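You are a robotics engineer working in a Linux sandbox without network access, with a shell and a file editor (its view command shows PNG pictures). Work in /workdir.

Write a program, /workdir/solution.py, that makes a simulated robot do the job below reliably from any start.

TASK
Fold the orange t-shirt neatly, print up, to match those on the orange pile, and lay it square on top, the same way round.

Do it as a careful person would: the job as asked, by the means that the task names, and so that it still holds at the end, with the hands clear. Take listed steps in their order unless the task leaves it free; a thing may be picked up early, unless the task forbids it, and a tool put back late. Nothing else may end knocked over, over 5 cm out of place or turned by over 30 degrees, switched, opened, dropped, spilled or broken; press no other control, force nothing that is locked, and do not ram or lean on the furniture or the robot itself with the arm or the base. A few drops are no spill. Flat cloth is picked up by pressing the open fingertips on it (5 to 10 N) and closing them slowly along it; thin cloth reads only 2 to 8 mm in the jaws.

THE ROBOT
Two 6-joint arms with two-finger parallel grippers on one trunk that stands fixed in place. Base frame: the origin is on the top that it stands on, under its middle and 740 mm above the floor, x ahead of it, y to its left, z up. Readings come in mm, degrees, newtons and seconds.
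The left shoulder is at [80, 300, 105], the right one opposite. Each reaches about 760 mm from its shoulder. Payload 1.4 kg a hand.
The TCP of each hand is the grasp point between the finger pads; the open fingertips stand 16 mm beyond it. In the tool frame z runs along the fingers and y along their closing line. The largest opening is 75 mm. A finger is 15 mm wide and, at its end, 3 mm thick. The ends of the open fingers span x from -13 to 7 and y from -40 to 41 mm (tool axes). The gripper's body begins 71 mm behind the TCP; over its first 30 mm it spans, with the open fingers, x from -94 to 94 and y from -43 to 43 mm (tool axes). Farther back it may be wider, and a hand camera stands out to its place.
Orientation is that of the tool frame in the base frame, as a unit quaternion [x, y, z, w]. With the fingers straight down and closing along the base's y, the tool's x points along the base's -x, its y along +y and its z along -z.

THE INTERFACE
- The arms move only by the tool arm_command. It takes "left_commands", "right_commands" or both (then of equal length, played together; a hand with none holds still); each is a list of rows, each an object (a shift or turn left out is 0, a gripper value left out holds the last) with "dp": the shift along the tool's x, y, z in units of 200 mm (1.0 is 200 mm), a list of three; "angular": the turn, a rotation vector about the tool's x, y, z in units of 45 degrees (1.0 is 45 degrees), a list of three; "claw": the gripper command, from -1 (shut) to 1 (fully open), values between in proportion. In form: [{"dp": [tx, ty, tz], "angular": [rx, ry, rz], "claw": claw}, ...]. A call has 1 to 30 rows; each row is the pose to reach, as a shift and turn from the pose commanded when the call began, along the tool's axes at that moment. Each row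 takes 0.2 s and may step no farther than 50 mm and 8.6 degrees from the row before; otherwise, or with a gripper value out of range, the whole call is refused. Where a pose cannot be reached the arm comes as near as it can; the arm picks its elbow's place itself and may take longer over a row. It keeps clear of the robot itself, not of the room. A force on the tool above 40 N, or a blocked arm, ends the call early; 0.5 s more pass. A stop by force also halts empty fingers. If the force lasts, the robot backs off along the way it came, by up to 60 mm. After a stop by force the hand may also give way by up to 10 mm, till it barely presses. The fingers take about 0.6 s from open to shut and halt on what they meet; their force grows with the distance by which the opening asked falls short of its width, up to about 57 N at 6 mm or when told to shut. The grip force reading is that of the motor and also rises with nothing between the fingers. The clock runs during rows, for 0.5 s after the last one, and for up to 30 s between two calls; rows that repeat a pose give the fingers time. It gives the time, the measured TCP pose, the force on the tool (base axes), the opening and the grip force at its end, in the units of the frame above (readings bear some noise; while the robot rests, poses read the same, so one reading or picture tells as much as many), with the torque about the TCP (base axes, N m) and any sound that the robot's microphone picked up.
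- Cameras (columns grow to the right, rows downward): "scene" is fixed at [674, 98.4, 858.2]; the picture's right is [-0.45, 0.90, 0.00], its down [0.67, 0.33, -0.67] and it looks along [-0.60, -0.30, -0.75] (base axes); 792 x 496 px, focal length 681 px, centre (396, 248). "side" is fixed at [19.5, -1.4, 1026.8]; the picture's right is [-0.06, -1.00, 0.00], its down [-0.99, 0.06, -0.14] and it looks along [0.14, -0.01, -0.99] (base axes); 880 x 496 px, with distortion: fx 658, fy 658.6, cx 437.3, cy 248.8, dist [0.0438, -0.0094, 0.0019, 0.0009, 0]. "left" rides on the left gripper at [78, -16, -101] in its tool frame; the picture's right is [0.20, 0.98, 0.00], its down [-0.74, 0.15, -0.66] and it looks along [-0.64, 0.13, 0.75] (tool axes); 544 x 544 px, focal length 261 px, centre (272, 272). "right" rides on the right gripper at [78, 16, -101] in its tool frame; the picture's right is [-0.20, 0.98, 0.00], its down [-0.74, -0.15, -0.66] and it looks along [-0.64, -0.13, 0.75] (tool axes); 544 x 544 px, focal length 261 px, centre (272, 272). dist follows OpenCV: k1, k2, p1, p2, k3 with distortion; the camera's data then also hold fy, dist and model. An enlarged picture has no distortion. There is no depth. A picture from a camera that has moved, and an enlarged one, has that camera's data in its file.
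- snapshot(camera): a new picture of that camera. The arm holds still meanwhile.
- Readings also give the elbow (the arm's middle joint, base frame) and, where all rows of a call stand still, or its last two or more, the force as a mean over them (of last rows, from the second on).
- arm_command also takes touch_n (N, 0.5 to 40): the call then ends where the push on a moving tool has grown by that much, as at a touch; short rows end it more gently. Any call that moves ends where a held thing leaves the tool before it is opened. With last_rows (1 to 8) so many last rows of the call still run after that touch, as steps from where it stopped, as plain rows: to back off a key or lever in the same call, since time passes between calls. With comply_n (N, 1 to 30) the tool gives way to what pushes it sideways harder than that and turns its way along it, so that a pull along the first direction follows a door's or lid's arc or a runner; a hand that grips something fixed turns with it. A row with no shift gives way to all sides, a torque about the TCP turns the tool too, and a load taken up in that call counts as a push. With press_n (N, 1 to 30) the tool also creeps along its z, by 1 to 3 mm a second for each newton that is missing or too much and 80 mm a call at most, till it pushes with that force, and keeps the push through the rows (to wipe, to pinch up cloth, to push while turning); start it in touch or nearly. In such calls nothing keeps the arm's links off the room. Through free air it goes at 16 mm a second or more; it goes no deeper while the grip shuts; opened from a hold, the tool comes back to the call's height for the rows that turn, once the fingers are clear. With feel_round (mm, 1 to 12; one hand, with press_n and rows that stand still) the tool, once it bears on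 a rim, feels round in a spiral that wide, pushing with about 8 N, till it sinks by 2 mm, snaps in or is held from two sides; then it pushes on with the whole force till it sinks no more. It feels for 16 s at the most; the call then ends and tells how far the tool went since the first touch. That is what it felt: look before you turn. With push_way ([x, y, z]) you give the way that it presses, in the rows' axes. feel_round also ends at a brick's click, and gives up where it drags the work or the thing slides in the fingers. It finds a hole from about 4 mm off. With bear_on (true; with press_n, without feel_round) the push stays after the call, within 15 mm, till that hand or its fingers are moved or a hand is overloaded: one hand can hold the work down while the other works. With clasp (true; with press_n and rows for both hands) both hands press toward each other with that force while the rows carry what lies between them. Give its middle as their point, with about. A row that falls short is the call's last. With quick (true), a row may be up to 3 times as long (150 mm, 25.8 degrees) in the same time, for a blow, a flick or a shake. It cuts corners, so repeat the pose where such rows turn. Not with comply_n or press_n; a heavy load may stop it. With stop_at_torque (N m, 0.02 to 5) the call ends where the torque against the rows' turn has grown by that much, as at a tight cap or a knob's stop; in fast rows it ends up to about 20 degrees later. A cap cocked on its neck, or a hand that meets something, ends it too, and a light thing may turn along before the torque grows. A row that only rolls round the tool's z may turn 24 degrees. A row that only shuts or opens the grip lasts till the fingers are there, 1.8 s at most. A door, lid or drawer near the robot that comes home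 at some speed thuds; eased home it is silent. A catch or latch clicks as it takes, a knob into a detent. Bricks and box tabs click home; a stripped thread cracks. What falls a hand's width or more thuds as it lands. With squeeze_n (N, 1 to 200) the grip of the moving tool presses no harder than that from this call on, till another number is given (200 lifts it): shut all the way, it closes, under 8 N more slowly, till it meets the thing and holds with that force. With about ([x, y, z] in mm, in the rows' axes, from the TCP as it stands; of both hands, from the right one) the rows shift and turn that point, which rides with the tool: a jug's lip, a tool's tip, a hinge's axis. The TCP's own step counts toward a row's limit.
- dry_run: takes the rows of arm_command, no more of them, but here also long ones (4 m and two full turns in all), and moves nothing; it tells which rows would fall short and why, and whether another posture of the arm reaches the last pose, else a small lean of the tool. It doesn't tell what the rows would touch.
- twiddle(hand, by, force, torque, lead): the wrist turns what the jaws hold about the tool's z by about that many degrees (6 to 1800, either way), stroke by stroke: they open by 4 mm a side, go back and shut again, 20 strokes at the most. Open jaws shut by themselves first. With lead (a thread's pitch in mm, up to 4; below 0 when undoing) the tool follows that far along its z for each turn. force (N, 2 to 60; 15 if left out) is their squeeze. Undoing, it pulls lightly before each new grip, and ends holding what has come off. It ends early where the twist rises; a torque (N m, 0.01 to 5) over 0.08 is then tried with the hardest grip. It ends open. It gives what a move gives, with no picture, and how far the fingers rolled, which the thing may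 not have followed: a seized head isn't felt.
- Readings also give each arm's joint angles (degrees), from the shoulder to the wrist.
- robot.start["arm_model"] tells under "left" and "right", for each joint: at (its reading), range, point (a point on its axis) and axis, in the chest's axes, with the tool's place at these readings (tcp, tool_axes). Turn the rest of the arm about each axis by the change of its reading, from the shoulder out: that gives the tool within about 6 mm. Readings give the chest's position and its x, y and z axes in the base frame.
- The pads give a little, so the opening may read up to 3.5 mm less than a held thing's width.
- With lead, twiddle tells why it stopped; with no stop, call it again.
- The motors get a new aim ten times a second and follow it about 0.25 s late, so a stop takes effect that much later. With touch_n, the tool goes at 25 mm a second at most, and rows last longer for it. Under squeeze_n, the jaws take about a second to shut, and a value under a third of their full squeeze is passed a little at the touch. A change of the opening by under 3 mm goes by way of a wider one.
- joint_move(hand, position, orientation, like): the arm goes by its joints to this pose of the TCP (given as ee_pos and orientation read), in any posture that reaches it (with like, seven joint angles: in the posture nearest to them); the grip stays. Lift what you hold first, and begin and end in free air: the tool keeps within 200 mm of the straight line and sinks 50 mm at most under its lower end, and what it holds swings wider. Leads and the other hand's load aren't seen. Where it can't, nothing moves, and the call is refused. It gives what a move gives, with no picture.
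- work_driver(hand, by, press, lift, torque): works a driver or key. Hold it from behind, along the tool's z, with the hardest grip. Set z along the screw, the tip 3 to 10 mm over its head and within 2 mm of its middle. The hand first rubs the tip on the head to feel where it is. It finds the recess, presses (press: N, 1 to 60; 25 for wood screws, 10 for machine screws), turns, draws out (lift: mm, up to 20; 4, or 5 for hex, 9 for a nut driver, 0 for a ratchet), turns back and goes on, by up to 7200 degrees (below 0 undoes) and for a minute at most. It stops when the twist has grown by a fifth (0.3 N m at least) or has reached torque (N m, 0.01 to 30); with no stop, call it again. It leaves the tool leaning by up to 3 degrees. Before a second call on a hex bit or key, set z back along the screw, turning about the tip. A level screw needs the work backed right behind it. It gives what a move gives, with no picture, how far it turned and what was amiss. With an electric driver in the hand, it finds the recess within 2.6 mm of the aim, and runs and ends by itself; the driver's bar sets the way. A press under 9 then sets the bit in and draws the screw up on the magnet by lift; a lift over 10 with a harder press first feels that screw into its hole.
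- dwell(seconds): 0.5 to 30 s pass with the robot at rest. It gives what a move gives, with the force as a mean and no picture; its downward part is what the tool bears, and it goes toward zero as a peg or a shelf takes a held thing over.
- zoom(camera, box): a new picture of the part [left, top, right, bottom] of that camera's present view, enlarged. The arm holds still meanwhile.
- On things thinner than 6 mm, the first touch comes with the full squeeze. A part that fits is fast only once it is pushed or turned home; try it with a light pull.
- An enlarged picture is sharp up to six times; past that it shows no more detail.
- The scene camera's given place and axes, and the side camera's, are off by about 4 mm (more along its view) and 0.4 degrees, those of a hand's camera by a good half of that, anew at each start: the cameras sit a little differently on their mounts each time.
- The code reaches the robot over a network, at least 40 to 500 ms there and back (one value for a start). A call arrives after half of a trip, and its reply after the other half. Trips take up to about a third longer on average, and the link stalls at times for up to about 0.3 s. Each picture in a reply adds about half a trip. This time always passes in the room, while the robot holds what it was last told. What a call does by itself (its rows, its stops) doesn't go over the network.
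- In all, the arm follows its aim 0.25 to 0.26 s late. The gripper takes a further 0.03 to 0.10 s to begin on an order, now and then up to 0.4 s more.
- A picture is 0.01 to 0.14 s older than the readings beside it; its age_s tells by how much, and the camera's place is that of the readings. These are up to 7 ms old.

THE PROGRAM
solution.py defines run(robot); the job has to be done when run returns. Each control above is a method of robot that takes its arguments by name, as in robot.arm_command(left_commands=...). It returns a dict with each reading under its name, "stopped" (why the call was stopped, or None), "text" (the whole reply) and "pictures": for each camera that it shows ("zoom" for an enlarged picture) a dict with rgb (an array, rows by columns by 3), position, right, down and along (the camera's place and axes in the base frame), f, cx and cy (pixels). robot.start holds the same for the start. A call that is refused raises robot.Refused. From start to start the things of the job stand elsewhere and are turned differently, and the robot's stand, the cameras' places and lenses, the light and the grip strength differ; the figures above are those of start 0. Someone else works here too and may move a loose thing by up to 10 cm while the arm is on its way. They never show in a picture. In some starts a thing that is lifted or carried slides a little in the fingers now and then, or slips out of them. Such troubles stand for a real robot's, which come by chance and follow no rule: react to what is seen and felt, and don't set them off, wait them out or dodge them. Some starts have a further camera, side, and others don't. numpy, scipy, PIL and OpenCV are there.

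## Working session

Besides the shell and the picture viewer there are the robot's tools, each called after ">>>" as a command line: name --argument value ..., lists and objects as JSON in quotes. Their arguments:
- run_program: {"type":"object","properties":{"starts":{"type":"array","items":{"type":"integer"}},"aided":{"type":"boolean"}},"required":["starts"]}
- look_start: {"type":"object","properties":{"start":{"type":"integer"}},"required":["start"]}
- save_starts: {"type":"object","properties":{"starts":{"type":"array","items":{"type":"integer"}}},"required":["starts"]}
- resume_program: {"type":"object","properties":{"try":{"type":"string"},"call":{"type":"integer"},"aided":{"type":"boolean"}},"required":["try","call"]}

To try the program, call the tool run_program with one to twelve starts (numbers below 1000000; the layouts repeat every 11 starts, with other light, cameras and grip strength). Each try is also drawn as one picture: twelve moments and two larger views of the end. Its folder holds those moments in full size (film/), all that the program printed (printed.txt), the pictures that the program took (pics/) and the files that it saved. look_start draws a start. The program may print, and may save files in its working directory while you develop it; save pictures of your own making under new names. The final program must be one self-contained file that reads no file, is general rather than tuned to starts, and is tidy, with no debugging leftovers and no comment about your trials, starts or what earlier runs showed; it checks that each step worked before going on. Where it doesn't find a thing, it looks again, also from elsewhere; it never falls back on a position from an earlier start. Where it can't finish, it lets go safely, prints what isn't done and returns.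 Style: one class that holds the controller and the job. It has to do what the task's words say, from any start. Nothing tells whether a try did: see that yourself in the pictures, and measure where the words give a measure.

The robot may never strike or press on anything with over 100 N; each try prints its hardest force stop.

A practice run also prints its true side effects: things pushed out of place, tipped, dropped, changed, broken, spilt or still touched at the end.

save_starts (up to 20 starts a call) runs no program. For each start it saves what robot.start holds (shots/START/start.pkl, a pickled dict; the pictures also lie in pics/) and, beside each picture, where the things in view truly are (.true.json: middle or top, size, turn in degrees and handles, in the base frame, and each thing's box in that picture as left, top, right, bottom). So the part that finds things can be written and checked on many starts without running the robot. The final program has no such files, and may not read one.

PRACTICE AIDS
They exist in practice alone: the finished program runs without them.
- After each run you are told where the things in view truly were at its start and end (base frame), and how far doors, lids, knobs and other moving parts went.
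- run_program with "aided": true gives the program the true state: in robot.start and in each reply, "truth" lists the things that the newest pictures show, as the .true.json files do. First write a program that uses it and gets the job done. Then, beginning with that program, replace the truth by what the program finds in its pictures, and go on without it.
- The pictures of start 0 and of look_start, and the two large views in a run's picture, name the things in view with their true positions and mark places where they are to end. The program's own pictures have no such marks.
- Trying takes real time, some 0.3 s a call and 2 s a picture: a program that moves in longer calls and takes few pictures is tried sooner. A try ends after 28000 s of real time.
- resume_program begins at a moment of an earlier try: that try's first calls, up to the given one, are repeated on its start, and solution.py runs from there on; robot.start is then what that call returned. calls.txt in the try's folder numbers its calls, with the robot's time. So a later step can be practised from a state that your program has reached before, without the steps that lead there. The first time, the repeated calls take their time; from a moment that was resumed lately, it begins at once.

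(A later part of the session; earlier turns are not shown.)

```bash
cd /workdir; sed -n 1,330p src/d_job.py
```

```text
    # ------------------------------------------------------- spreading the shirt

    def pinch_tip(self, view, tip, hands=HANDS):
        """Pinch a tip with the hand that suits it best; gives that hand, or None after a miss."""
        grip = self.grip_at(view, tip)
        return next(iter(self.pinch_any(*({hand: grip} for hand in hands)) or [None]))

    def draw_out(self, hand):
        """Let the shirt hang from one hand, then trail it across the table."""
        def to(x, y, z):
            at = [x, SIDE[hand] * y, z]
            return {hand: {'at': at, 'yaw': self.outward(hand, at), 'lean': 0}}

        self.move(to(290, 50, 350), to(290, -30, 600))
        self.move(to(290, -30, 490), to(290, -30, 610), to(290, -30, 490), to(290, -30, 600), quick=True)
        self.move(to(270, -170, 540), to(310, 290, 60))

    def take_ends(self, view, tip):
        """Take the shirt by a tip and by the end that then hangs lowest; false where that fails."""
        hand = self.pinch_tip(view, tip)
        for again in (True, True, False):
            if not hand:
                return False
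            self.draw_out(hand)
            for _ in range(2):
                view = self.look()
                distance = np.linalg.norm(view['points'] - self.pose(hand)[0][:2], axis=1)
                other = self.pinch_tip(view, view['points'][np.argmax(distance)], [OTHER[hand]])
                if other:
                    break
            if other and distance.max() > (400 if again else 250):
                return True
            self.release([hand])
            hand = other
        self.release()
        return False

    def hang_up(self, height, creased=False):
        """Raise the held edge level in front of the robot, pull it taut and shake the shirt out; gives its length.

        For a crease the hands turn along with it; else they face ahead.
        """
        left, right = (self.aim[hand][:2] for hand in HANDS)
        span, turn = np.linalg.norm(left - right), wrap(heading(left - right) - 90)
        legs = []
        for share, z in ((.1, 200), (.4, height - 100), (.7, height), (1, height)):
            middle = (1 - share) * (left + right) / 2 + share * np.array([385, 0])
            legs.append({})
            for hand in HANDS:
                at = np.r_[middle + SIDE[hand] * span / 2 * towards(90 + (1 - share) * turn), z]
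                at[0] = np.clip(at[0], 150 + .35 * z, self.wall - 70)
                yaw = self.aim[hand][3] - (share * turn if creased else min(1.5 * share, 1) * self.aim[hand][3])
                legs[-1][hand] = {'at': at, 'yaw': self.rolled(hand, at, yaw), 'lean': 0}
        self.move(*legs)
        if not all(map(self.holds, HANDS)):
            raise RuntimeError('the shirt slipped from a hand')
        while span < 620:
            span += 40
            self.move({hand: {'at': [385, SIDE[hand] * span / 2, height]} for hand in HANDS})
            reached = self.pose('left')[0][1] - self.pose('right')[0][1]
            if span - reached > 20:
                break
        self.move(*({hand: {'at': [x, SIDE[hand] * (reached + 8) / 2, height]} for hand in HANDS}
                    for x in (310, 420, 310, 385)), quick=True)
        return reached + 8

    def lay_across(self):
        """Hang the shirt up from both hands and lay it down towards the robot; true where a short edge is held.

        From a short edge it is laid at a slant, which brings a shoulder within reach of the other side's hand.
        """
        span = self.hang_up(540)
        short = span < 375
        hang, far = (460, min(self.edge - 5, self.wall - 80, 500)) if short else (370, min(self.limit, 500))
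        near, slant = (115 if far > 460 else 100) + np.clip(span - 350, 0, 200) * .55, -9 * self.hem_side * short
        slack = max(hang - 50 - far + near, 0)
        middle = (far + near) / 2 if short else near
        path = [(far, hang + 60), (far, hang), (middle, max(hang - far + middle, 50)),
                (middle, max(hang - far + middle - slack, 50)), (near, 50)]
        self.move(*({hand: {'at': np.r_[[near, 0] + (x - near) * towards(slant)
                                        + SIDE[hand] * span / 2 * towards(90 + slant), z]} for hand in HANDS}
                    for x, z in path))
        return short

    def better_grip(self, view):
        """With the shirt laid down in both hands, take one step towards holding both hem corners.

        A hem that lies free is taken at once; a free hem corner pairs with the one that is held;
        holding both sleeves frees the hem. False where no such grip was got.
        """
        ends = {hand: self.pose(hand)[0][:2] for hand in HANDS}
        hem = self.find_hem(view)
        if hem:
            self.release(rest=False)
            return self.pinch_hem(view, hem)
        sleeve, corner = self.find_sleeve(view), self.find_corner(view, ends)
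        tip = sleeve[0] if sleeve else view['points'][np.argmax(view['points'][:, 0])]
        hand = min(HANDS, key=lambda h: np.linalg.norm(ends[h] - (sleeve[1] if sleeve else tip)))
        if sleeve and np.linalg.norm(ends[hand] - tip) > 310:
            hand = OTHER[hand]
        elif corner and not (sleeve and np.linalg.norm(corner[0] - tip) < 60):
            tip, hand = corner[0], OTHER[corner[1]]
        elif tip[0] < ends[hand][0] + 90:
            return False
        self.release([hand], rest=False)
        return bool(self.pinch_tip(view, tip, [hand]))

    def pinch_hem(self, view, corners):
        corners = sorted(corners, key=lambda corner: -corner[1])
        return bool(self.pinch_any({hand: self.grip_at(view, corner) for hand, corner in zip(HANDS, corners)}))

    def fold_line(self, view, lie):
        """Points on the cloth along the fold line of one side, from the shoulder to the hem."""
        down = np.arange(-40, 560, 2.)
        line = self.on_table(lie, np.c_[np.full(len(down), STRIP_WIDTH / 2 - 7), down])
        line = line[self.sample(view['mask'], line, 0) > 0]
        if len(line) < 100:
            raise RuntimeError('the shirt does not lie where it was seen')
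        return line

    def lay_sideways(self, span, slant=0):
        """Lay the shirt that hangs by one side down towards the robot, and let go."""
        near, legs = np.clip(self.limit - 330, 155, 185), []
        for out, z in SIDEWAYS:
            legs.append({'step': 30})
            for hand in HANDS:
                at = np.r_[[near + 140, -self.hem_side * (near / 2 - 42)] + (out - 140) * towards(slant)
                           + SIDE[hand] * span / 2 * towards(90 + slant), z]
                at[0] = min(at[0], self.wall - 48)
                legs[-1][hand] = {'at': at, 'yaw': self.rolled(hand, at, self.aim[hand][3] + slant)}
        self.move(*legs)
        self.release()

    def turn_sideways(self, view, lie):
        """With the hem in both hands, trade one corner for the other side's shoulder and lay the shirt sideways."""
        hand = HANDS[self.hem_side > 0]
        line = self.fold_line(view, lie)[8:]
        line = line[line[:, 0] <= self.limit]
        self.release([hand], rest=False)
        shoulder = next((spot for spot in line[:40:5] if self.pinch_poses(hand, spot, lie[2], play=15)), line[40])
        if not self.pinch_any({hand: (shoulder, lie[2])}, play=15, least=TWO_LAYERS):
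            return False
        self.lay_sideways(self.hang_up(450), 5 * self.hem_side)
        return True

    def open_out(self, view, attempt):
        """Work round the shirt till it lies flat from its hem, then lay it sideways; false where that fails."""
        hem, sleeve = self.find_hem(view), self.find_sleeve(view)
        outermost = view['points'][np.argmax(view['points'] @ towards(70 * np.sin(2.4 * attempt)))]
        if self.pinch_hem(view, hem) if hem else self.take_ends(view, sleeve[0] if sleeve and attempt else outermost):
            for _ in range(7):
                short = self.lay_across()
                view = self.look()
                lie, slack, body, sleeves = self.fit_pattern(view, 180 - 9 * self.hem_side, True)
                if short and body < 32 and sleeves < 72 and slack < 160:
                    if self.turn_sideways(view, lie):
                        return True
                    break
                if not self.better_grip(view):
                    break
            self.release()
        return False

    # ----------------------------------------------------------------- folding

    def turn_over(self, view, lie):
        """Hang the shirt up by the far side's fold line, and lay it on its other face with that side folded over it."""
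        hem_hand = HANDS[self.hem_side < 0]
        line = self.fold_line(view, lie)
        if not self.pinch_any({OTHER[hem_hand]: (line[8], lie[2]), hem_hand: (line[-12], lie[2] + 180)},
                              play=10, least=TWO_LAYERS, view=view):
            raise RuntimeError('the side could not be pinched')
        self.lay_sideways(self.hang_up(450, creased=True))

    def edges(self, view, lie):
        """The cloth's two ends, and its near and far edges slice by slice from the shoulders down."""
        across, down = self.in_pattern(lie, view['points']).T
        top, bottom = np.percentile(down, [.2, 99])
        levels = np.arange(top + 50, bottom - 15, 10)
        if len(levels) < 10:
            raise RuntimeError('the shirt is bunched up')
        return top, bottom + 4, np.array([np.percentile(across[np.abs(down - level) < 3], [0, 100]) for level in levels])

    def measure(self, view, lie):
        """The folded cloth that lies about so: its own lie, its length, and its edges."""
        lie = lie.copy()
        for _ in range(2):
            top, bottom, edges = self.edges(view, lie)
            slope, middle = np.polyfit(50 + 10 * np.arange(len(edges)), edges.mean(1), 1)
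            lie[:2] = self.on_table(lie, [middle, top])
            lie[2] -= self.hem_side * np.degrees(np.arctan(slope))
        return {'lie': lie, 'length': bottom - top, 'edges': edges - edges.mean()}

    @staticmethod
    def neat(cloth, length):
        """Whether folded cloth has the size and the straight sides that a neat shirt needs."""
        middling = np.median(cloth['edges'], 0)
        return (abs(cloth['length'] - length) < 20 and abs(np.ptp(middling) - STRIP_WIDTH - 6) < 20
                and ((cloth['edges'] - middling) * [-1, 1]).max() < 13)

    def fold_far_side(self, view, lie, creases):
        """Carry the far sleeve and hem corner over onto the back; `creases` are their folds' distances from the middle."""
        sleeve = self.on_table(lie, np.linspace((245, 152), (150, 85), 40))
        sleeve = sleeve[np.argmax((self.sample(view['outside'], sleeve) < -12) & (sleeve[:, 0] <= self.limit - 12))]
        corner = self.on_table(lie, self.in_pattern(lie, self.corner_near(view, self.on_table(lie, HEM))) - [11, 22])
        grips = dict(zip(HANDS[::-self.hem_side], ((sleeve, lie[2] + 20 * self.hem_side), (corner, lie[2]))))
        inward = towards(lie[2] + 90 * self.hem_side)
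        errors = self.pinch_any(grips, lift=12, slide=20 * inward, play=18, least=TWO_LAYERS, view=view)
        if not errors:
            raise RuntimeError('the side could not be pinched')
        legs = [{'step': 20} for _ in range(6)]
        for (hand, (spot, _)), crease in zip(grips.items(), creases):
            radius, lean = self.in_pattern(lie, spot)[0] - crease - 26, self.aim[hand][4:6]
            for leg, share in zip(legs, np.linspace(0, 1, 7)[1:]):
                tip = np.r_[spot - errors[hand] + (20 + radius - radius * np.cos(np.pi * share)) * inward,
                            14 + .7 * radius * np.sin(np.pi * share)]
                leaning = (1 - share) * lean
                leg[hand] = {'at': tip - 16 * tool_axes(self.aim[hand][3:4], leaning[None])[0, :, 2], 'lean': leaning}
        self.move(*legs)
        self.stage('flap', (330, 0), 260)
        self.release(sweep=45 * inward)

    def follow(self, stops):
        """Carry the cloth in both hands through stops, as keep_apart takes them, making up for the arms' sag."""
        for leg in self.keep_apart(stops):
            lags = {hand: self.lag(hand) for hand in HANDS}
            self.move({**{hand: {**leg[hand], 'at': leg[hand]['at'] + .7 * lags[hand]} for hand in HANDS}, 'step': 25})
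            if not all(map(self.holds, HANDS)):
                raise RuntimeError('the shirt slipped from a hand')
        return leg

    def fold_in_half(self, view, strip):
        """Take the strip by its hem, draw it clear of the pile's side, and lay the hem on the shoulders; gives its lie."""
        lie, (across, down) = strip['lie'].copy(), self.in_pattern(strip['lie'], view['points']).T
        sides = dict(zip(HANDS[::self.hem_side], strip['edges'][-2:].mean(0) + [12, -12]))
        hem = {hand: down[np.abs(across - side) < 8].max() - 17 for hand, side in sides.items()}
        errors = self.pinch_any({hand: (self.on_table(lie, (sides[hand], hem[hand])), wrap(lie[2] + 90, 180)) for hand in HANDS},
                                lift=15, play=22, backs=[0], least=TWO_LAYERS, view=view)
        if not errors:
            raise RuntimeError('the hem could not be pinched')
        yaws = {hand: self.aim[hand][3] for hand in HANDS}
        for hand in HANDS:  # A hand that has only the folded side must go farther out to keep the hem taut.
            sides[hand] += np.sign(sides[hand]) * (6 if self.state[hand + '_grip_width'] > FOUR_LAYERS else 20)

        def stop(down, z):
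            tips = {hand: np.r_[self.on_table(lie, (sides[hand], down)) - errors[hand], z] for hand in HANDS}
            return {hand: (tip, self.rolled(hand, tip, yaws[hand])) for hand, tip in tips.items()}

        farthest = 235 - self.hem_side * lie[1]
        self.follow([stop(down, z) for down, z in np.linspace((strip['length'] - 15, 20), (farthest, 200), 5)[1:]])
        drawn = (farthest - TRAILING) * towards(lie[2])
        rim = np.vstack([self.rim(self.snapshot(camera), view['height'], lie[:2] + drawn, 160) for camera in self.cameras])
        lie[:2] += drawn - self.register(rim - drawn, view)
        self.note('drawn', drawn, len(rim), lie, sides)
        self.stage('drawn', (330, 0), 260)
        self.follow([stop(42 + back, z) for back, z in HALVING + HALVING[-1:]])
        self.stage('half', self.on_table(lie, (0, 120)), 190)
        self.release(sweep=-35 * towards(lie[2]))
        return lie

    def fold(self, view, lie, near):
        """From print down with the near side folded: fold the rest and give the packet, or None where it is not neat."""
        self.fold_far_side(view, lie, near + STRIP_WIDTH - np.array([0, 8]))
        view = self.look(10)
        strip = self.measure(view, lie)
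        self.stage('strip', (330, 0), 260)
        if not self.neat(strip, HEM[1]) or abs(self.in_pattern(strip['lie'], lie[:2])[0]) > 16:
            self.turn_over(view, np.r_[self.on_table(strip['lie'], [-15, 0]), lie[2]])
            return None
        lie = self.fold_in_half(view, strip)
        packet = self.measure(self.look(18), lie)
        self.stage('packet', self.on_table(lie, (0, 120)), 190)
        return packet if self.neat(packet, FOLDED_LENGTH) else None

    def make_packet(self):
        """Get the shirt flat and fold it, print down; gives the packet, or None."""
        turns = None
        for attempt in range(20):
            view = self.look()
            lie, slack, body, sleeves = self.fit_pattern(view, 90 * self.hem_side, False)
            flask = self.find_flask(view)
            off = self.in_pattern(lie, flask)[0] if flask is not None else 0
            flat = body < 20 and abs(slack) < 25 and sleeves < 45
            if turns is None and flat:
                turns = 0
            if turns is None or turns > 6 or body > 45 or slack > 130 or abs(off) > 50:
                turns = 0 if self.attempt(self.open_out, view, attempt) else None
                continue
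            lie[:2] = self.on_table(lie, [.8 * off, 0])
            turns += 1
            near = np.array([np.median(half) for half in np.array_split(self.edges(view, lie)[2][:, 0], 2)])
            self.note('near', near, self.edges(view, lie)[2][::4, 0])
            if not flat or view['print'].sum() > 120 or np.abs(near + STRIP_WIDTH / 2).max() > 16:
                self.attempt(self.turn_over, view, lie)
            elif packet := self.attempt(self.fold, view, lie, near):
                return packet
        return None

    # --------------------------------------------------------------- the pile

    @property
    def near_hand(self):
        return HANDS[self.pile_side < 0]

    @staticmethod
    def on_packet(pose, point):
        """A point (towards the collar, to the left of that) of a folded shirt at pose (x, y, heading of the collar)."""
        return pose[:2] + point[0] * towards(pose[2]) + point[1] * towards(pose[2] + 90)

    @staticmethod
    def in_packet(pose, points):
        return (points - pose[:2]) @ towards(pose[2] + np.array([0, 90])).T

    def beyond(self, pose, points):
        """How far points lie outside a folded shirt at that pose."""
        return (np.abs(self.in_packet(pose, points)) - [FOLDED_LENGTH / 2, FOLDED_WIDTH / 2]).max(-1)

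    def viewpoint(self, hand, centre, radius):
        """A goal from which the hand's camera sees a disc past the fingers, as nearly from above as may be."""
        picture = self.robot.start['pictures'][hand]
        at, axes = (np.array(self.robot.start[hand + '_ee_pos']),
                    Rotation.from_quat(self.robot.start[hand + '_orientation']).as_matrix())
        mount = axes.T @ (picture['position'] - at)
        optics = axes.T @ np.array([picture[axis] for axis in ('right', 'down', 'along')]).T
        swing, reach, z, roll, tip, nod = (grid.ravel() for grid in np.meshgrid(
            self.outward(hand, centre) + np.arange(-45, 46, 15), np.arange(170, 421, 50), np.arange(220, 381, 40),
            np.arange(-100, 101, 25), np.arange(5, 56, 10), (0, -15, -30)))
        at = np.c_[BASE[hand][:2] + reach[:, None] * towards(swing), z]
        yaw = swing + roll
        lean = tip[:, None] * towards(swing) + nod[:, None] * towards(yaw)
```

```bash
cd /workdir; sed -n 330,670p src/d_job.py; cat src/z_dev.py
```

```text
        lean = tip[:, None] * towards(swing) + nod[:, None] * towards(yaw)
        axes = tool_axes(yaw, lean)
        rim = np.c_[centre + radius * towards(np.arange(0, 360, 30)), np.full(12, 45)]
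        eye = at + axes @ mount
        ray = (rim - eye[:, None]) @ (axes @ optics)
        column, row = (ray[..., k] / np.maximum(ray[..., 2], 1) * picture['f'] for k in (0, 1))
        outside = np.maximum.reduce([np.abs(column) - picture['cx'] + 15, -row - picture['cy'] + 15, row + 25]).max(1)
        cost = 5 * np.maximum(outside, 0) + np.linalg.norm(eye[:, :2] - centre, axis=1) + .3 * z
        k = np.argmin(np.where(self.free(hand, at, axes), cost, np.inf))
        return {'at': at[k], 'yaw': yaw[k], 'lean': lean[k], 'jaw': 75}

    def overlook(self, hand, near, top, radius=185):
        """The folded shirt near a place, from above: its pose and its points as (towards the collar, left); or None."""
        self.swing(hand, self.viewpoint(hand, near, radius))
        picture = self.snapshot(hand)
        flask, collar, points = self.read_print(picture, near, top)
        if collar is None:
            return None
        pose, eye = np.r_[self.on_packet(np.r_[flask, collar], -FLASK), collar], np.asarray(picture['position'])
        return pose, self.in_packet(pose, points + (points - eye[:2]) * 14 / (eye[2] - top))  # The outline lies lower.

    def find_pile(self):
        """Look for the pile on both sides of the robot; it settles which way round the shirt is folded."""
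        shown = sum(self.top_view(self.snapshot(camera), PILE_TOP)[0] * np.sign(MAP_Y) * (np.abs(np.abs(MAP_Y) - 550) < 130)
                    for camera in self.cameras).sum()
        for x, hand in product((170, 330, 60), sorted(HANDS, key=lambda hand: -SIDE[hand] * shown)):
            found = self.overlook(hand, np.array([x, 530 * SIDE[hand]]), PILE_TOP, 230)
            self.swing(hand, self.resting(hand))
            if found and SIDE[hand] * found[0][1] > 300:
                self.pile, self.pile_side = found[0], SIDE[hand]
                self.hem_side = -SIDE[hand] if abs(wrap(self.pile[2])) < 90 else SIDE[hand]
                return True
        return False

    def locate_top(self, top):
        """The pile's uppermost shirt, as overlook gives it. Its print is also read from close by, where tilt does not tell."""
        hand, near, found = self.near_hand, self.pile[:2], None
        for radius, aside in ((185, 0), (215, 0), (250, 60), (250, -60)):
            found = self.overlook(hand, near + [aside, 0], top, radius) or found
            if found and np.linalg.norm(found[0][:2] - near) < 45:
                break
            near = found[0][:2] if found else near
        if not found:
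            raise RuntimeError('the print on the pile does not show')
        flask = self.on_packet(found[0], FLASK)
        yaw = self.outward(hand, flask)
        self.swing(hand, {'at': np.r_[flask + 30 * towards(yaw), top + 60], 'yaw': yaw, 'lean': 0, 'jaw': 75})
        close = self.read_print(self.snapshot(hand), flask, top)[0]
        if close is not None and np.linalg.norm(close - flask) < 55:
            found[0][:2] += close - flask
        return found

    def locate_pile(self):
        """Update the pile's pose; gives the points of all that is orange there."""
        seen, points = self.locate_top(self.top)
        collar = self.pile[2] + wrap(seen[2] - self.offset[2] - self.pile[2])
        self.pile = np.r_[self.on_packet(np.r_[seen[:2], collar], -self.offset), collar]
        return self.on_packet(seen, points.T[..., None])

    def stroke(self, pose, shift):
        """How the near hand slides the pile by a shift, its fingers square to a side and in line with the middle.

        Gives (cost, first goal, last place), with the fingertips at the height of the table.
        """
        hand, way, distance = self.near_hand, heading(shift), np.linalg.norm(shift)
        skew = wrap(way - pose[2], 90)
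        half = (FOLDED_LENGTH if abs(wrap(way - pose[2], 180)) < 45 else FOLDED_WIDTH) / 2
        tips = pose[:2] + (np.linspace(-35, distance, 5) - (half + 8) / np.cos(np.radians(skew)))[:, None] * towards(way)
        foot = BASE[hand][:2] + np.array(list(product((-35, 35), np.arange(-100, 101, 25))))
        room = self.beyond(pose, foot - np.linspace(0, 1, 11)[:, None, None] * shift).min(1)
        room = room.min() + max(25 - room[0], 0)
        if room < 0 or cdist(tips, foot).min() < 70 or cdist(tips, BASE[hand][None, :2]).min() < 160:
            return np.inf, None, None
        tip, back = (grid.ravel() for grid in np.meshgrid(np.arange(-25, 6, 5.), (0, 180)))
        outward = self.outward(hand, tips[2])
        yaw, lean = outward + wrap(way - skew + back - outward), tip[:, None] * towards(way - skew)
        axes = np.repeat(tool_axes(yaw, lean), 5, 0)
        at = np.tile(np.c_[tips, np.zeros(5)], (len(yaw), 1)) - 16 * axes[:, :, 2]
        cost = ((tip - 4) / np.where(back, 9, 4)) ** 2 + (skew / 18) ** 2 + np.exp(3 - room / 6)
        cost[~self.free(hand, at + 8 * UP, axes).reshape(-1, 5).all(1)] = np.inf
        k = np.argmin(cost)
        return cost[k], {'at': at[5 * k], 'yaw': yaw[k], 'lean': lean[k], 'jaw': 75}, at[5 * k + 4]

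    def next_stroke(self, goal):
        """The shift that begins the best way of one or two strokes round the arm's foot to a pose; None where none helps."""
        start, offset = np.r_[self.pile[:2], goal[2]], goal[:2] - self.pile[:2]
        ways = towards(goal[2] + np.add.outer(np.arange(0, 360, 90), np.arange(-28, 29, 7)))
        routes = [[way * (way @ offset)] for way in ways.reshape(-1, 2) if way @ offset > 15]
        for side, turn in product(range(4), (1, 3)):
            for pair in map(np.array, product(ways[side], ways[(side + turn) % 4])):
                lengths = np.linalg.solve(pair.T, offset)
                if lengths.min() > 25:
                    routes.append(pair * lengths[:, None])
        best = (offset @ offset / 150, None)
        for shifts in routes:
            cost, pose = np.sum((offset - np.sum(shifts, 0)) ** 2) / 150, start
            for shift in shifts:
                if cost < best[0]:
                    cost += 2.5 + self.stroke(pose, shift)[0]
                    pose = pose + np.r_[shift, 0]
            if cost < best[0]:
                best = cost, shifts[0]
        return best[1]

    def feel_table(self, hand, goal):
        """Lower the fingertips to a goal on the table; gives the height that they read there, or None on the pile."""
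        above = goal['at'] + (self.top + 45) * UP
        self.swing(hand, {**goal, 'at': above})
        for height in sorted({self.top - 20, PILE_TOP - 20, 0}, reverse=True):
            self.move({hand: {'at': goal['at'] + height * UP}, 'step': 15})
            if self.lag(hand)[2] < -18:
                self.move({hand: {'at': above}})
                return None
        self.move({hand: {'by': -14 * UP}})
        return self.pose(hand)[0][2] - goal['at'][2]

    def push(self, begin, end):
        """Push the pile's lowest shirt along, with the open fingertips just clear of the table, where they would jam."""
        hand, way = self.near_hand, unit(end - begin['at'])
        for back in (0, 25):
            start = begin['at'] - back * way
            floor = self.feel_table(hand, {**begin, 'at': start})
            if floor is not None:
                break
        else:
            raise RuntimeError('the fingers came down on the pile')
        height = floor + 13
        self.move({hand: {'at': start + height * UP}})
        with suppress(RuntimeError):  # A stroke that is stopped is made up for by the next one.
            for at in np.linspace(start, end + 8 * way, 2 + int(np.linalg.norm(end - start) / 45))[1:]:
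                self.move({hand: {'at': at + height * UP}, 'step': 15})
                jammed = self.lag(hand) @ way > 28
                height = max(height + (3 if jammed else .5 * (floor + 7 + at[2] - self.pose(hand)[0][2])), floor + 9)
        self.move({hand: {'by': 5 * UP - 35 * way}}, {hand: {'by': (self.top + 35) * UP}})

    def slide_pile(self, goal):
        """Slide the pile as near to a pose as strokes bring it; gives its points as last seen."""
        points = self.locate_pile() if self.unsure else None
        for _ in range(6):
            shift = self.next_stroke(goal)
            if shift is None:
                break
            _, begin, end = self.stroke(np.r_[self.pile[:2], goal[2]], shift)
            left = shift * (.45 if np.linalg.norm(shift) > 215 else 0)  # A long way is checked midway.
            self.unsure = True
            self.push(begin, end - np.r_[left, 0])
            self.pile = np.r_[self.pile[:2] + shift - left, goal[2]]
            points = self.locate_pile()
        self.unsure = False
        self.swing(self.near_hand, self.resting(self.near_hand))
        return points

    def fetch_pile(self, packet):
        """Slide the pile up to the folded shirt, where both hands reach it."""
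        self.locate_pile()
        if self.home is None:
            self.home = self.pile
        cloth = self.on_table(packet['lie'], list(product(np.linspace(-.5, .5, 9) * FOLDED_WIDTH,
                                                          np.linspace(0, packet['length'], 9))))
        x = 345 + max(self.pile_side * wrap(self.home[2], 180), 0) if abs(wrap(self.home[2])) < 90 else 310
        places = [np.array([x, self.pile_side * y, self.home[2]]) for y in range(275, 421, 5)]
        self.slide_pile(next((place for place in places if self.beyond(place, cloth).min() > 45), places[-1]))

    def return_pile(self):
        """Slide the pile back to where it stood; true where it is there."""
        self.slide_pile(self.home)
        return np.linalg.norm(self.pile[:2] - self.home[:2]) < 35

    # ----------------------------------------------------------------- stacking

    def stop(self, top, z, grips, yaws):
        """The hands' (place, yaw) for holding the shirt with its grips' middle and its collar's heading at `top`."""
        tips = {hand: np.r_[self.on_packet(top, grips[hand]), z] for hand in HANDS}
        return {hand: (tip, self.rolled(hand, tip, yaws[hand] + top[2])) for hand, tip in tips.items()}

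    def lay_on_pile(self, begin, held, target, grips, again):
        """Lift the folded shirt by its shoulders and lay it on the pile, fold first; gives the hands' last goals.

        `begin` and `target` are the grips' middle and the collar's heading; `held` and `grips` the hands' places from there.
        """
        yaws = {hand: self.aim[hand][3] - begin[2] for hand in HANDS}
        target = np.r_[target[:2], begin[2] + wrap(target[2] - begin[2])]
        tops = [np.r_[self.on_packet(target, (-back, 0)), target[2]] for back, _ in STACKING]
        laying = [self.stop(top, PILE_TOP + z, grips, yaws) for top, (_, z) in zip(tops, STACKING)]
        if again:
            lifting = laying[:0:-1]
        else:
            peeled = np.r_[self.on_packet(begin, (120, 0)), begin[2]]
            lifting = [self.stop(begin + k * (peeled - begin), z, held, yaws)
                       for k, z in ((.2, 70), (.45, 120), (.7, 170), (1, 220), (1, 270))]
            lifting += [self.stop(peeled + k * (tops[0] - peeled), PILE_TOP + STACKING[0][1] + 8,
                                  {hand: held[hand] + k * (grips[hand] - held[hand]) for hand in HANDS}, yaws)
                        for k in np.arange(0, 1, .1)]
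        self.move(*({**leg, 'step': 25} for leg in self.keep_apart(lifting + laying[:1])))
        self.stage('hang', self.pile, 210)
        goals = self.follow(laying[1:] + laying[-1:])
        self.stage('lay1', self.pile, 210)
        self.release(sweep=30 * towards(target[2]))
        return goals

    def sight_pile(self):
        """For each fixed camera that shows the pile's print, how far that lies from where the near hand found it."""
        expected, shifts = self.on_packet(self.pile, FLASK), []
        for camera in self.cameras:
            flask, collar, _ = self.read_print(self.snapshot(camera), expected, PILE_TOP)
            if collar is not None and np.linalg.norm(flask - expected) < 45 and abs(wrap(collar - self.pile[2])) < 8:
                shifts.append(flask - expected)
        return shifts

    def misfit(self):
        """How the folded shirt lies on the pile: the shift and turn that it is off by, and its worst measure in mm."""
        seen, points = self.locate_top(PACKET_TOP)
        self.swing(self.near_hand, self.resting(self.near_hand))
        self.top, self.offset = PACKET_TOP, np.r_[self.in_packet(self.pile, seen[:2]), wrap(seen[2] - self.pile[2])]
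        size = np.array([FOLDED_LENGTH, FOLDED_WIDTH]) / 2
        outline = np.percentile(self.in_packet(self.pile, self.on_packet(seen, points.T[..., None])), [.2, 99.8], axis=0)
        over = outline * [[-1], [1]] - size
        flask = self.in_packet(self.pile, self.on_packet(seen, FLASK))
        flask -= [size[0] - FLASK_DOWN, 0]
        shift = (flask + over[1] - over[0]) / 2
        worst = max(over.max(), .8 * np.abs(flask).max(), 2 * abs(self.offset[2]), over.sum(0).max() - 8)
        self.stage('laid', self.pile, 190)
        self.note('laid', self.offset, 'flask', flask, 'over', over, worst)
        return np.r_[shift, self.offset[2] / 2], worst

    def stack(self, packet):
        """Turn the folded shirt over onto the pile, and lay it again where it is off; true where it lies square."""
        self.fetch_pile(packet)
        view, shifts = self.look(18), self.sight_pile()
        packet = self.measure(view, packet['lie'])
        if not self.neat(packet, FOLDED_LENGTH):
            raise RuntimeError('the folded shirt has come open')
        lie, far = packet['lie'], OTHER[self.near_hand]
        begin = np.r_[self.on_table(lie, (0, SHOULDER_GRIP[1])), lie[2]]
        grips = {hand: np.array([0, SIDE[hand] * np.sign(towards(self.pile[2])[0]) * SHOULDER_GRIP[0]]) for hand in HANDS}
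        errors = self.pinch_any({hand: (self.on_packet(begin, grip), wrap(lie[2] + 90, 180)) for hand, grip in grips.items()},
                                lift=15, play=20, jaw=55, backs=[0], least=EIGHT_LAYERS, view=view)
        if not errors:
            raise RuntimeError('the shoulders could not be pinched')
        held = {hand: grip - self.in_packet(begin, begin[:2] + errors[hand]) for hand, grip in grips.items()}
        shift = (shifts or self.sight_pile() or [0])[0] - errors[far]
        grips[far] = grips[far] + 5 * unit(grips[far]) + self.in_packet(self.pile, self.pile[:2] + shift)
        target = np.r_[self.on_packet(self.pile, (packet['length'] / 2 - SHOULDER_GRIP[1] - 4, 0)), self.pile[2]]
        for count in range(3):
            goals = self.lay_on_pile(begin, held, target, grips, count > 0)
            off, worst = self.misfit()
            if worst < self.RELAY or worst > 60 or count == 2:
                break
            if not self.attempt(self.pinch_again, goals):
                worst = self.misfit()[1]
                break
            begin = np.r_[target[:2], begin[2] + wrap(target[2] - begin[2])]
            target = np.r_[self.on_packet(target, -off), target[2] - off[2]]
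        return worst < 24

    RELAY = 20

    def pinch_again(self, goals):
        """Take the folded shirt on the pile again where the hands let go of it."""
        if not self.hover({hand: {**goal, 'at': goal['at'] + 55 * UP, 'jaw': 55} for hand, goal in goals.items()}):
            raise RuntimeError('the hands cannot get back to the shoulders')
        self.pinch(goals, PILE_TOP, 15)
        if not all(map(self.holds, HANDS)):
            raise RuntimeError('the shoulders could not be pinched')
        return True

    def clear_pile(self):
        """Take the shirt off the pile, or from beside it, and set it down in the middle of the table."""
        view = self.look()
        away = self.beyond(self.pile, view['points'])
        if away.max() > 90:
            hand = self.pinch_tip(view, view['points'][np.argmax(away)])
        else:
            grips = ({self.near_hand: (self.pile[:2], self.pile[2] + turn)} for turn in (0, 90))
            hand = self.pinch_any(*grips, height=PILE_TOP + 10) and self.near_hand
        if not hand:
            return False
        for at in (np.r_[self.aim[hand][:2], 250], [290, 120 * self.pile_side, 560], [300, -60 * self.pile_side, 560],
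                   [300, -60 * self.pile_side, 110]):
            self.move({hand: {'at': self.ahead(at), 'yaw': self.outward(hand, self.ahead(at)), 'lean': 0}})
        self.release([hand])
        self.top, self.offset, self.unsure = PILE_TOP, np.zeros(3), True
        return True

    # ------------------------------------------------------------------ the job

    def stage(self, *a):
        pass

    note = stage

    def attempt(self, step, *arguments):
        """A step's result; where it goes wrong, the hands let go and return to rest, and the result is None."""
        try:
            return step(*arguments)
        except (RuntimeError, self.robot.Refused) as trouble:
            print('Trouble:', trouble)
            self.recover()
            return None

    def job(self):
        """Fold and stack the shirt, afresh where it does not come out right; gives what is left undone."""
        self.move({hand: self.resting(hand) for hand in HANDS})
        self.rest_joints = {hand: self.state[hand + '_joint angles'] for hand in HANDS}
        self.survey_table()
        if not any(self.attempt(self.find_pile) for _ in range(2)):
            return 'the pile was not found, so the shirt is not folded'
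        for tries_left in range(self.TRIES - 1, -1, -1):
            packet = self.make_packet()
            if not packet:
                return 'the shirt could not be folded neatly and is not on the pile'
            square = self.attempt(self.stack, packet)
            if not square and tries_left:
                any(self.attempt(self.clear_pile) for _ in range(3))
            if self.home is not None and not any(self.attempt(self.return_pile) for _ in range(3)):
                return 'the pile is not back in its place' + ('' if square else ', and the shirt is not square on it')
            if square:
                return None
        return 'the shirt does not lie square on the pile'

    TRIES = 4

    def run(self):
        try:
            undone = self.job()
        except (RuntimeError, self.robot.Refused) as trouble:
            undone = f'the work was broken off: {trouble}'
            with suppress(RuntimeError, self.robot.Refused):
                self.recover()
        print(f'Not done: {undone}.' if undone else 'The shirt lies folded on its pile.')


def run(robot):
    ShirtFolder(robot).run()


import os, pickle, time, traceback
class Spy:
    def __init__(s,robot): s.r=robot; s.start=robot.start; s.Refused=robot.Refused; s.n=0; s.f=open('log.txt','w'); s.t0=time.time(); s.truth=None; s.pile=None; s.piles={}; s.clock=0; s.note(robot.start)
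    def note(s,r):
        for t in r.get('truth') or []:
            if t['name']=='orange t-shirt': s.truth=t
            if t['name'].startswith('folded'): s.piles[t['centre'][2]>22]=t
            if t['name'].startswith('folded') and t['centre'][2]>22: s.pile=t
    def say(s,*a): print(*[np.round(x,1).tolist() if isinstance(x,(np.ndarray,float,np.floating)) else x for x in a],file=s.f,flush=True)
    def __getattr__(s,name):
        def call(**k):
            r=getattr(s.r,name)(**k); s.n+=1; s.note(r); s.clock=r.get('clock') or s.clock
            odd=[l[:260] for l in r['text'].split('\n') if not l.startswith(('left_','right_','left joints','right joints','stops so','chest','clock','truth'))]
            if name=='arm_command':
                import sys; fr=sys._getframe(); names=[]
                while fr: names.append(fr.f_code.co_name); fr=fr.f_back
                hs=[h for h in HANDS if h+'_commands' in k]
                s.say('#%d'%s.n,'/'.join([n for n in names if n not in('call','move','wrapped')][:2][::-1]),len(k[hs[0]+'_commands']),'t=%.0f/%.0f'%(s.clock,time.time()-s.t0),*['%s%s F%s w%s'%(h[0],np.int_(r[h+'_ee_pos']).tolist(),np.int_(r[h+'_contact_force']).tolist(),r[h+'_grip_width']) for h in hs],odd or '')
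            elif name not in('snapshot','zoom') and 'every row' not in r['text']: s.say('#%d'%s.n,name,odd)
            return r
        return call
class Dev(ShirtFolder):
    def px(s,p): return int((860-p[1])/2),int((680-p[0])/2)
    def flush(s):
        if getattr(s,'im',None) is not None: cv2.imwrite(s.imname,s.im[20:330,230:630])
    def look(s,*a):
        import sys; v=super().look(*a); r=s.robot; who=sys._getframe(1).f_code.co_name
        s.im=np.ascontiguousarray(v['rgb'][...,::-1]); s.imname='v%03d_%s.png'%(r.n,who)
        if r.truth:
            for p,t in zip(r.truth['own_corners']+[r.truth['neck']],'HHSSN'): cv2.putText(s.im,t,(s.px(p)[0]-3,s.px(p)[1]+3),0,0.3,(255,255,255),1)
            r.say('   T',np.int_(r.truth['own_corners']).tolist(),np.int_(r.truth['neck']).tolist(),r.truth['lies_open'],r.truth['top_z'])
        r.say('   look',who,'area',v['mask'].sum()*4,'print',v['print'].sum())
        pickle.dump(dict(mask=np.packbits(v['mask']),seen=np.packbits(v['seen']),rgb=cv2.imencode('.jpg',v['rgb'],[1,97])[1],truth=r.truth,edge=s.edge,wall=s.wall),open(s.imname[:-3]+'pkl','wb'))
        s.flush(); return v
    def fit_pattern(s,v,down,whole):
        lie,k,b,sl=super().fit_pattern(v,down,whole); s.robot.say('   fit',down,lie,float(k),float(b),float(sl))
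        if b<55:
            P=np.vstack([PATTERN[::-1]*[-1,1],PATTERN]); P=P-np.outer(P[:,1]>260,[0,k])
            cv2.polylines(s.im,[np.array([s.px(p) for p in s.on_table(lie,P)])],False,(0,255,0),1); cv2.putText(s.im,'%.0f %.0f %.0f'%(k,b,sl),(470,45+20*whole),0,.7,(0,255,255),1); s.flush()
        return lie,k,b,sl
    def pinch_any(s,*c,**k):
        for g in c[0].values(): cv2.circle(s.im,s.px(g[0]),6,(255,255,0),2)
        s.flush(); o=super().pinch_any(*c,**k)
        if not o: s.robot.say('   NOPINCH',c)
        return o
    def hang_up(s,*a,**k):
        if s.robot.clock>s.t0+s.limit_t and a[0]>500 or s.robot.clock>s.t0+s.limit_t+150: raise TimeoutError
        o=super().hang_up(*a,**k); s.robot.say('   span',o)
        if a[0]<500: cv2.imwrite('z%03d_hang.jpg'%s.robot.n,s.snapshot('scene')['rgb'][...,::-1])
        return o
    limit_t=270
    def pinch(s,goals,*a):
        ok=super().pinch(goals,*a); s.robot.say('   PINCH',ok,*[(h,np.int_(g['at'][:2]).tolist(),int(g.get('yaw',0)),np.int_(g.get('lean',0)).tolist()) for h,g in goals.items()]); return ok
    def measure(s,*a):
        o=super().measure(*a); s.robot.say('   measured',o['lie'],o['length'],'w',np.ptp(o['edges'],axis=1).mean(),np.int_(o['edges'][::len(o['edges'])//10].T).tolist()); return o
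    def stage(s,name,pose,half):
        s.closeup(name,pose,half,50 if name in('hang','lay1','laid') else 10); s.robot.say('   STAGE',name,s.robot.truth)
    def note(s,*a):
        s.robot.say('   NOTE',*a); s.robot.say('   slabs',s.slabs(),'believed',s.pile)
    def slabs(s): return [np.int_(np.r_[t['centre'][:2],wrap(t['yaw']+90)]).tolist() for k,t in sorted(s.robot.piles.items())]
    def read_print(s,p,near,top):
        o=super().read_print(p,near,top); n=s.robot.n; cv2.imwrite('h%03d.jpg'%n,p['rgb'][...,::-1]); pickle.dump(dict(p=p,near=near,top=top,piles=s.robot.piles,truth=s.robot.truth,pose={h:s.pose(h) for h in HANDS}),open('h%03d.pkl'%n,'wb'))
        s.robot.say('   read',o[0],o[1],o[2] is not None and len(o[2])*4); return o
    def aim_error(s,hand,view,spot):
        snap=s.snapshot; p=snap(hand); s.snapshot=lambda c:p; o=super().aim_error(hand,view,spot); del s.snapshot; n=s.robot.n
        cv2.imwrite('a%03d.jpg'%n,p['rgb'][...,::-1]); pickle.dump(dict(p=p,mask=view['mask'],spot=spot,hand=hand,pose={h:s.pose(h) for h in HANDS}),open('a%03d.pkl'%n,'wb')); s.robot.say('   aim',hand,o); return o
    def return_pile(s):
        return True if s.SKIP else super().return_pile()
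    SKIP=True
    def fetch_pile(s,p):
        if s.t0>100 and s.HEM:
            s.locate_pile(); s.home=s.pile; s.slide_pile(np.r_[310,-285,s.pile[2]]); s.pile=s.pile+[0,0,180]
        else: super().fetch_pile(p)
    HEM=-1
    def sight_pile(s):
        o=super().sight_pile(); s.robot.say('   sighted',np.array(o),'by hand',s.pile,'slabs',s.slabs()); return o
    def locate_pile(s,*a):
        o=super().locate_pile(*a); s.robot.say('   located',s.pile,'slabs',s.slabs()); return o
    def push(s,b,e):
        w=unit((e-b['at'])[:2]); s.robot.say('   push',int(heading(w)),int(np.linalg.norm(e-b['at'])-35),'skew',int(wrap(heading(w)-s.pile[2],90)),'lean',int(round(np.linalg.norm(b['lean'])*np.sign(b['lean']@w))),'from',s.pile); super().push(b,e)
    def next_stroke(s,goal):
        s.robot.say('   route',goal); return super().next_stroke(goal)
    def feel_table(s,*a):
        o=super().feel_table(*a); s.robot.say('   floor',o); return o
    def neat(s,t,length):
        o=super().neat(t,length); s.robot.say('   neat',o); return o or abs(t['length']-length)<60 and np.ptp(t['edges'],axis=1).mean()<260
    def attempt(s,step,*a):
        try: return step(*a)
        except (RuntimeError,s.robot.Refused) as e:
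            s.robot.say('   TROUBLE',step.__name__,str(e)[:200]); print('Trouble %.0f:'%s.robot.clock,step.__name__,str(e)[:100]); s.recover()
    TRIES=1
    RELAY=20
    def closeup(s,name,c,half=200,z=10):
        for cam in s.cameras:
            p=s.robot.start['pictures'][cam]; P=np.array([[c[0]+i*half,c[1]+j*half,z] for i in(-1,1) for j in(-1,1)]); u,v,_=s.project(p,P); h,w=p['rgb'].shape[:2]
            box=[int(max(u.min(),0)),int(max(v.min(),0)),int(min(u.max(),w)),int(min(v.max(),h))]
            if box[2]-box[0]>40 and box[3]-box[1]>40:
                q=s.robot.zoom(camera=cam,box=box)['pictures']['zoom']; nm='z%03d_%s_%s'%(s.robot.n,name,cam); cv2.imwrite(nm+'.jpg',q['rgb'][...,::-1],[1,97])
                pickle.dump(dict(p={k:v for k,v in q.items() if k!='rgb'},pose={h:s.pose(h) for h in HANDS},truth=s.robot.truth,piles=s.robot.piles,pile=s.pile),open(nm+'.pkl','wb'))
    def job(s):
        s.t0=s.robot.start['clock']; o=super().job(); s.closeup('end',s.pile,190,50); print('t',s.robot.clock); return o
    def find_pile(s):
        o=super().find_pile()
        if s.t0>100 and s.HEM: s.hem_side=s.HEM
        s.robot.say('edge',s.edge,s.wall,s.pile,s.pile_side,s.hem_side); return o
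def run(robot):
    spy=Spy(robot)
    if 'left' not in (robot.start.get('pictures') or {}) or 'scene' not in robot.start['pictures']:
        spy.start=dict(robot.start); spy.start['pictures']={c:spy.snapshot(camera=c)['pictures'][c] for c in('side','scene','left','right')}
    try: Dev(spy).run()
    except TimeoutError: print('out of time')
    except Exception: print(traceback.format_exc()[-700:])
```

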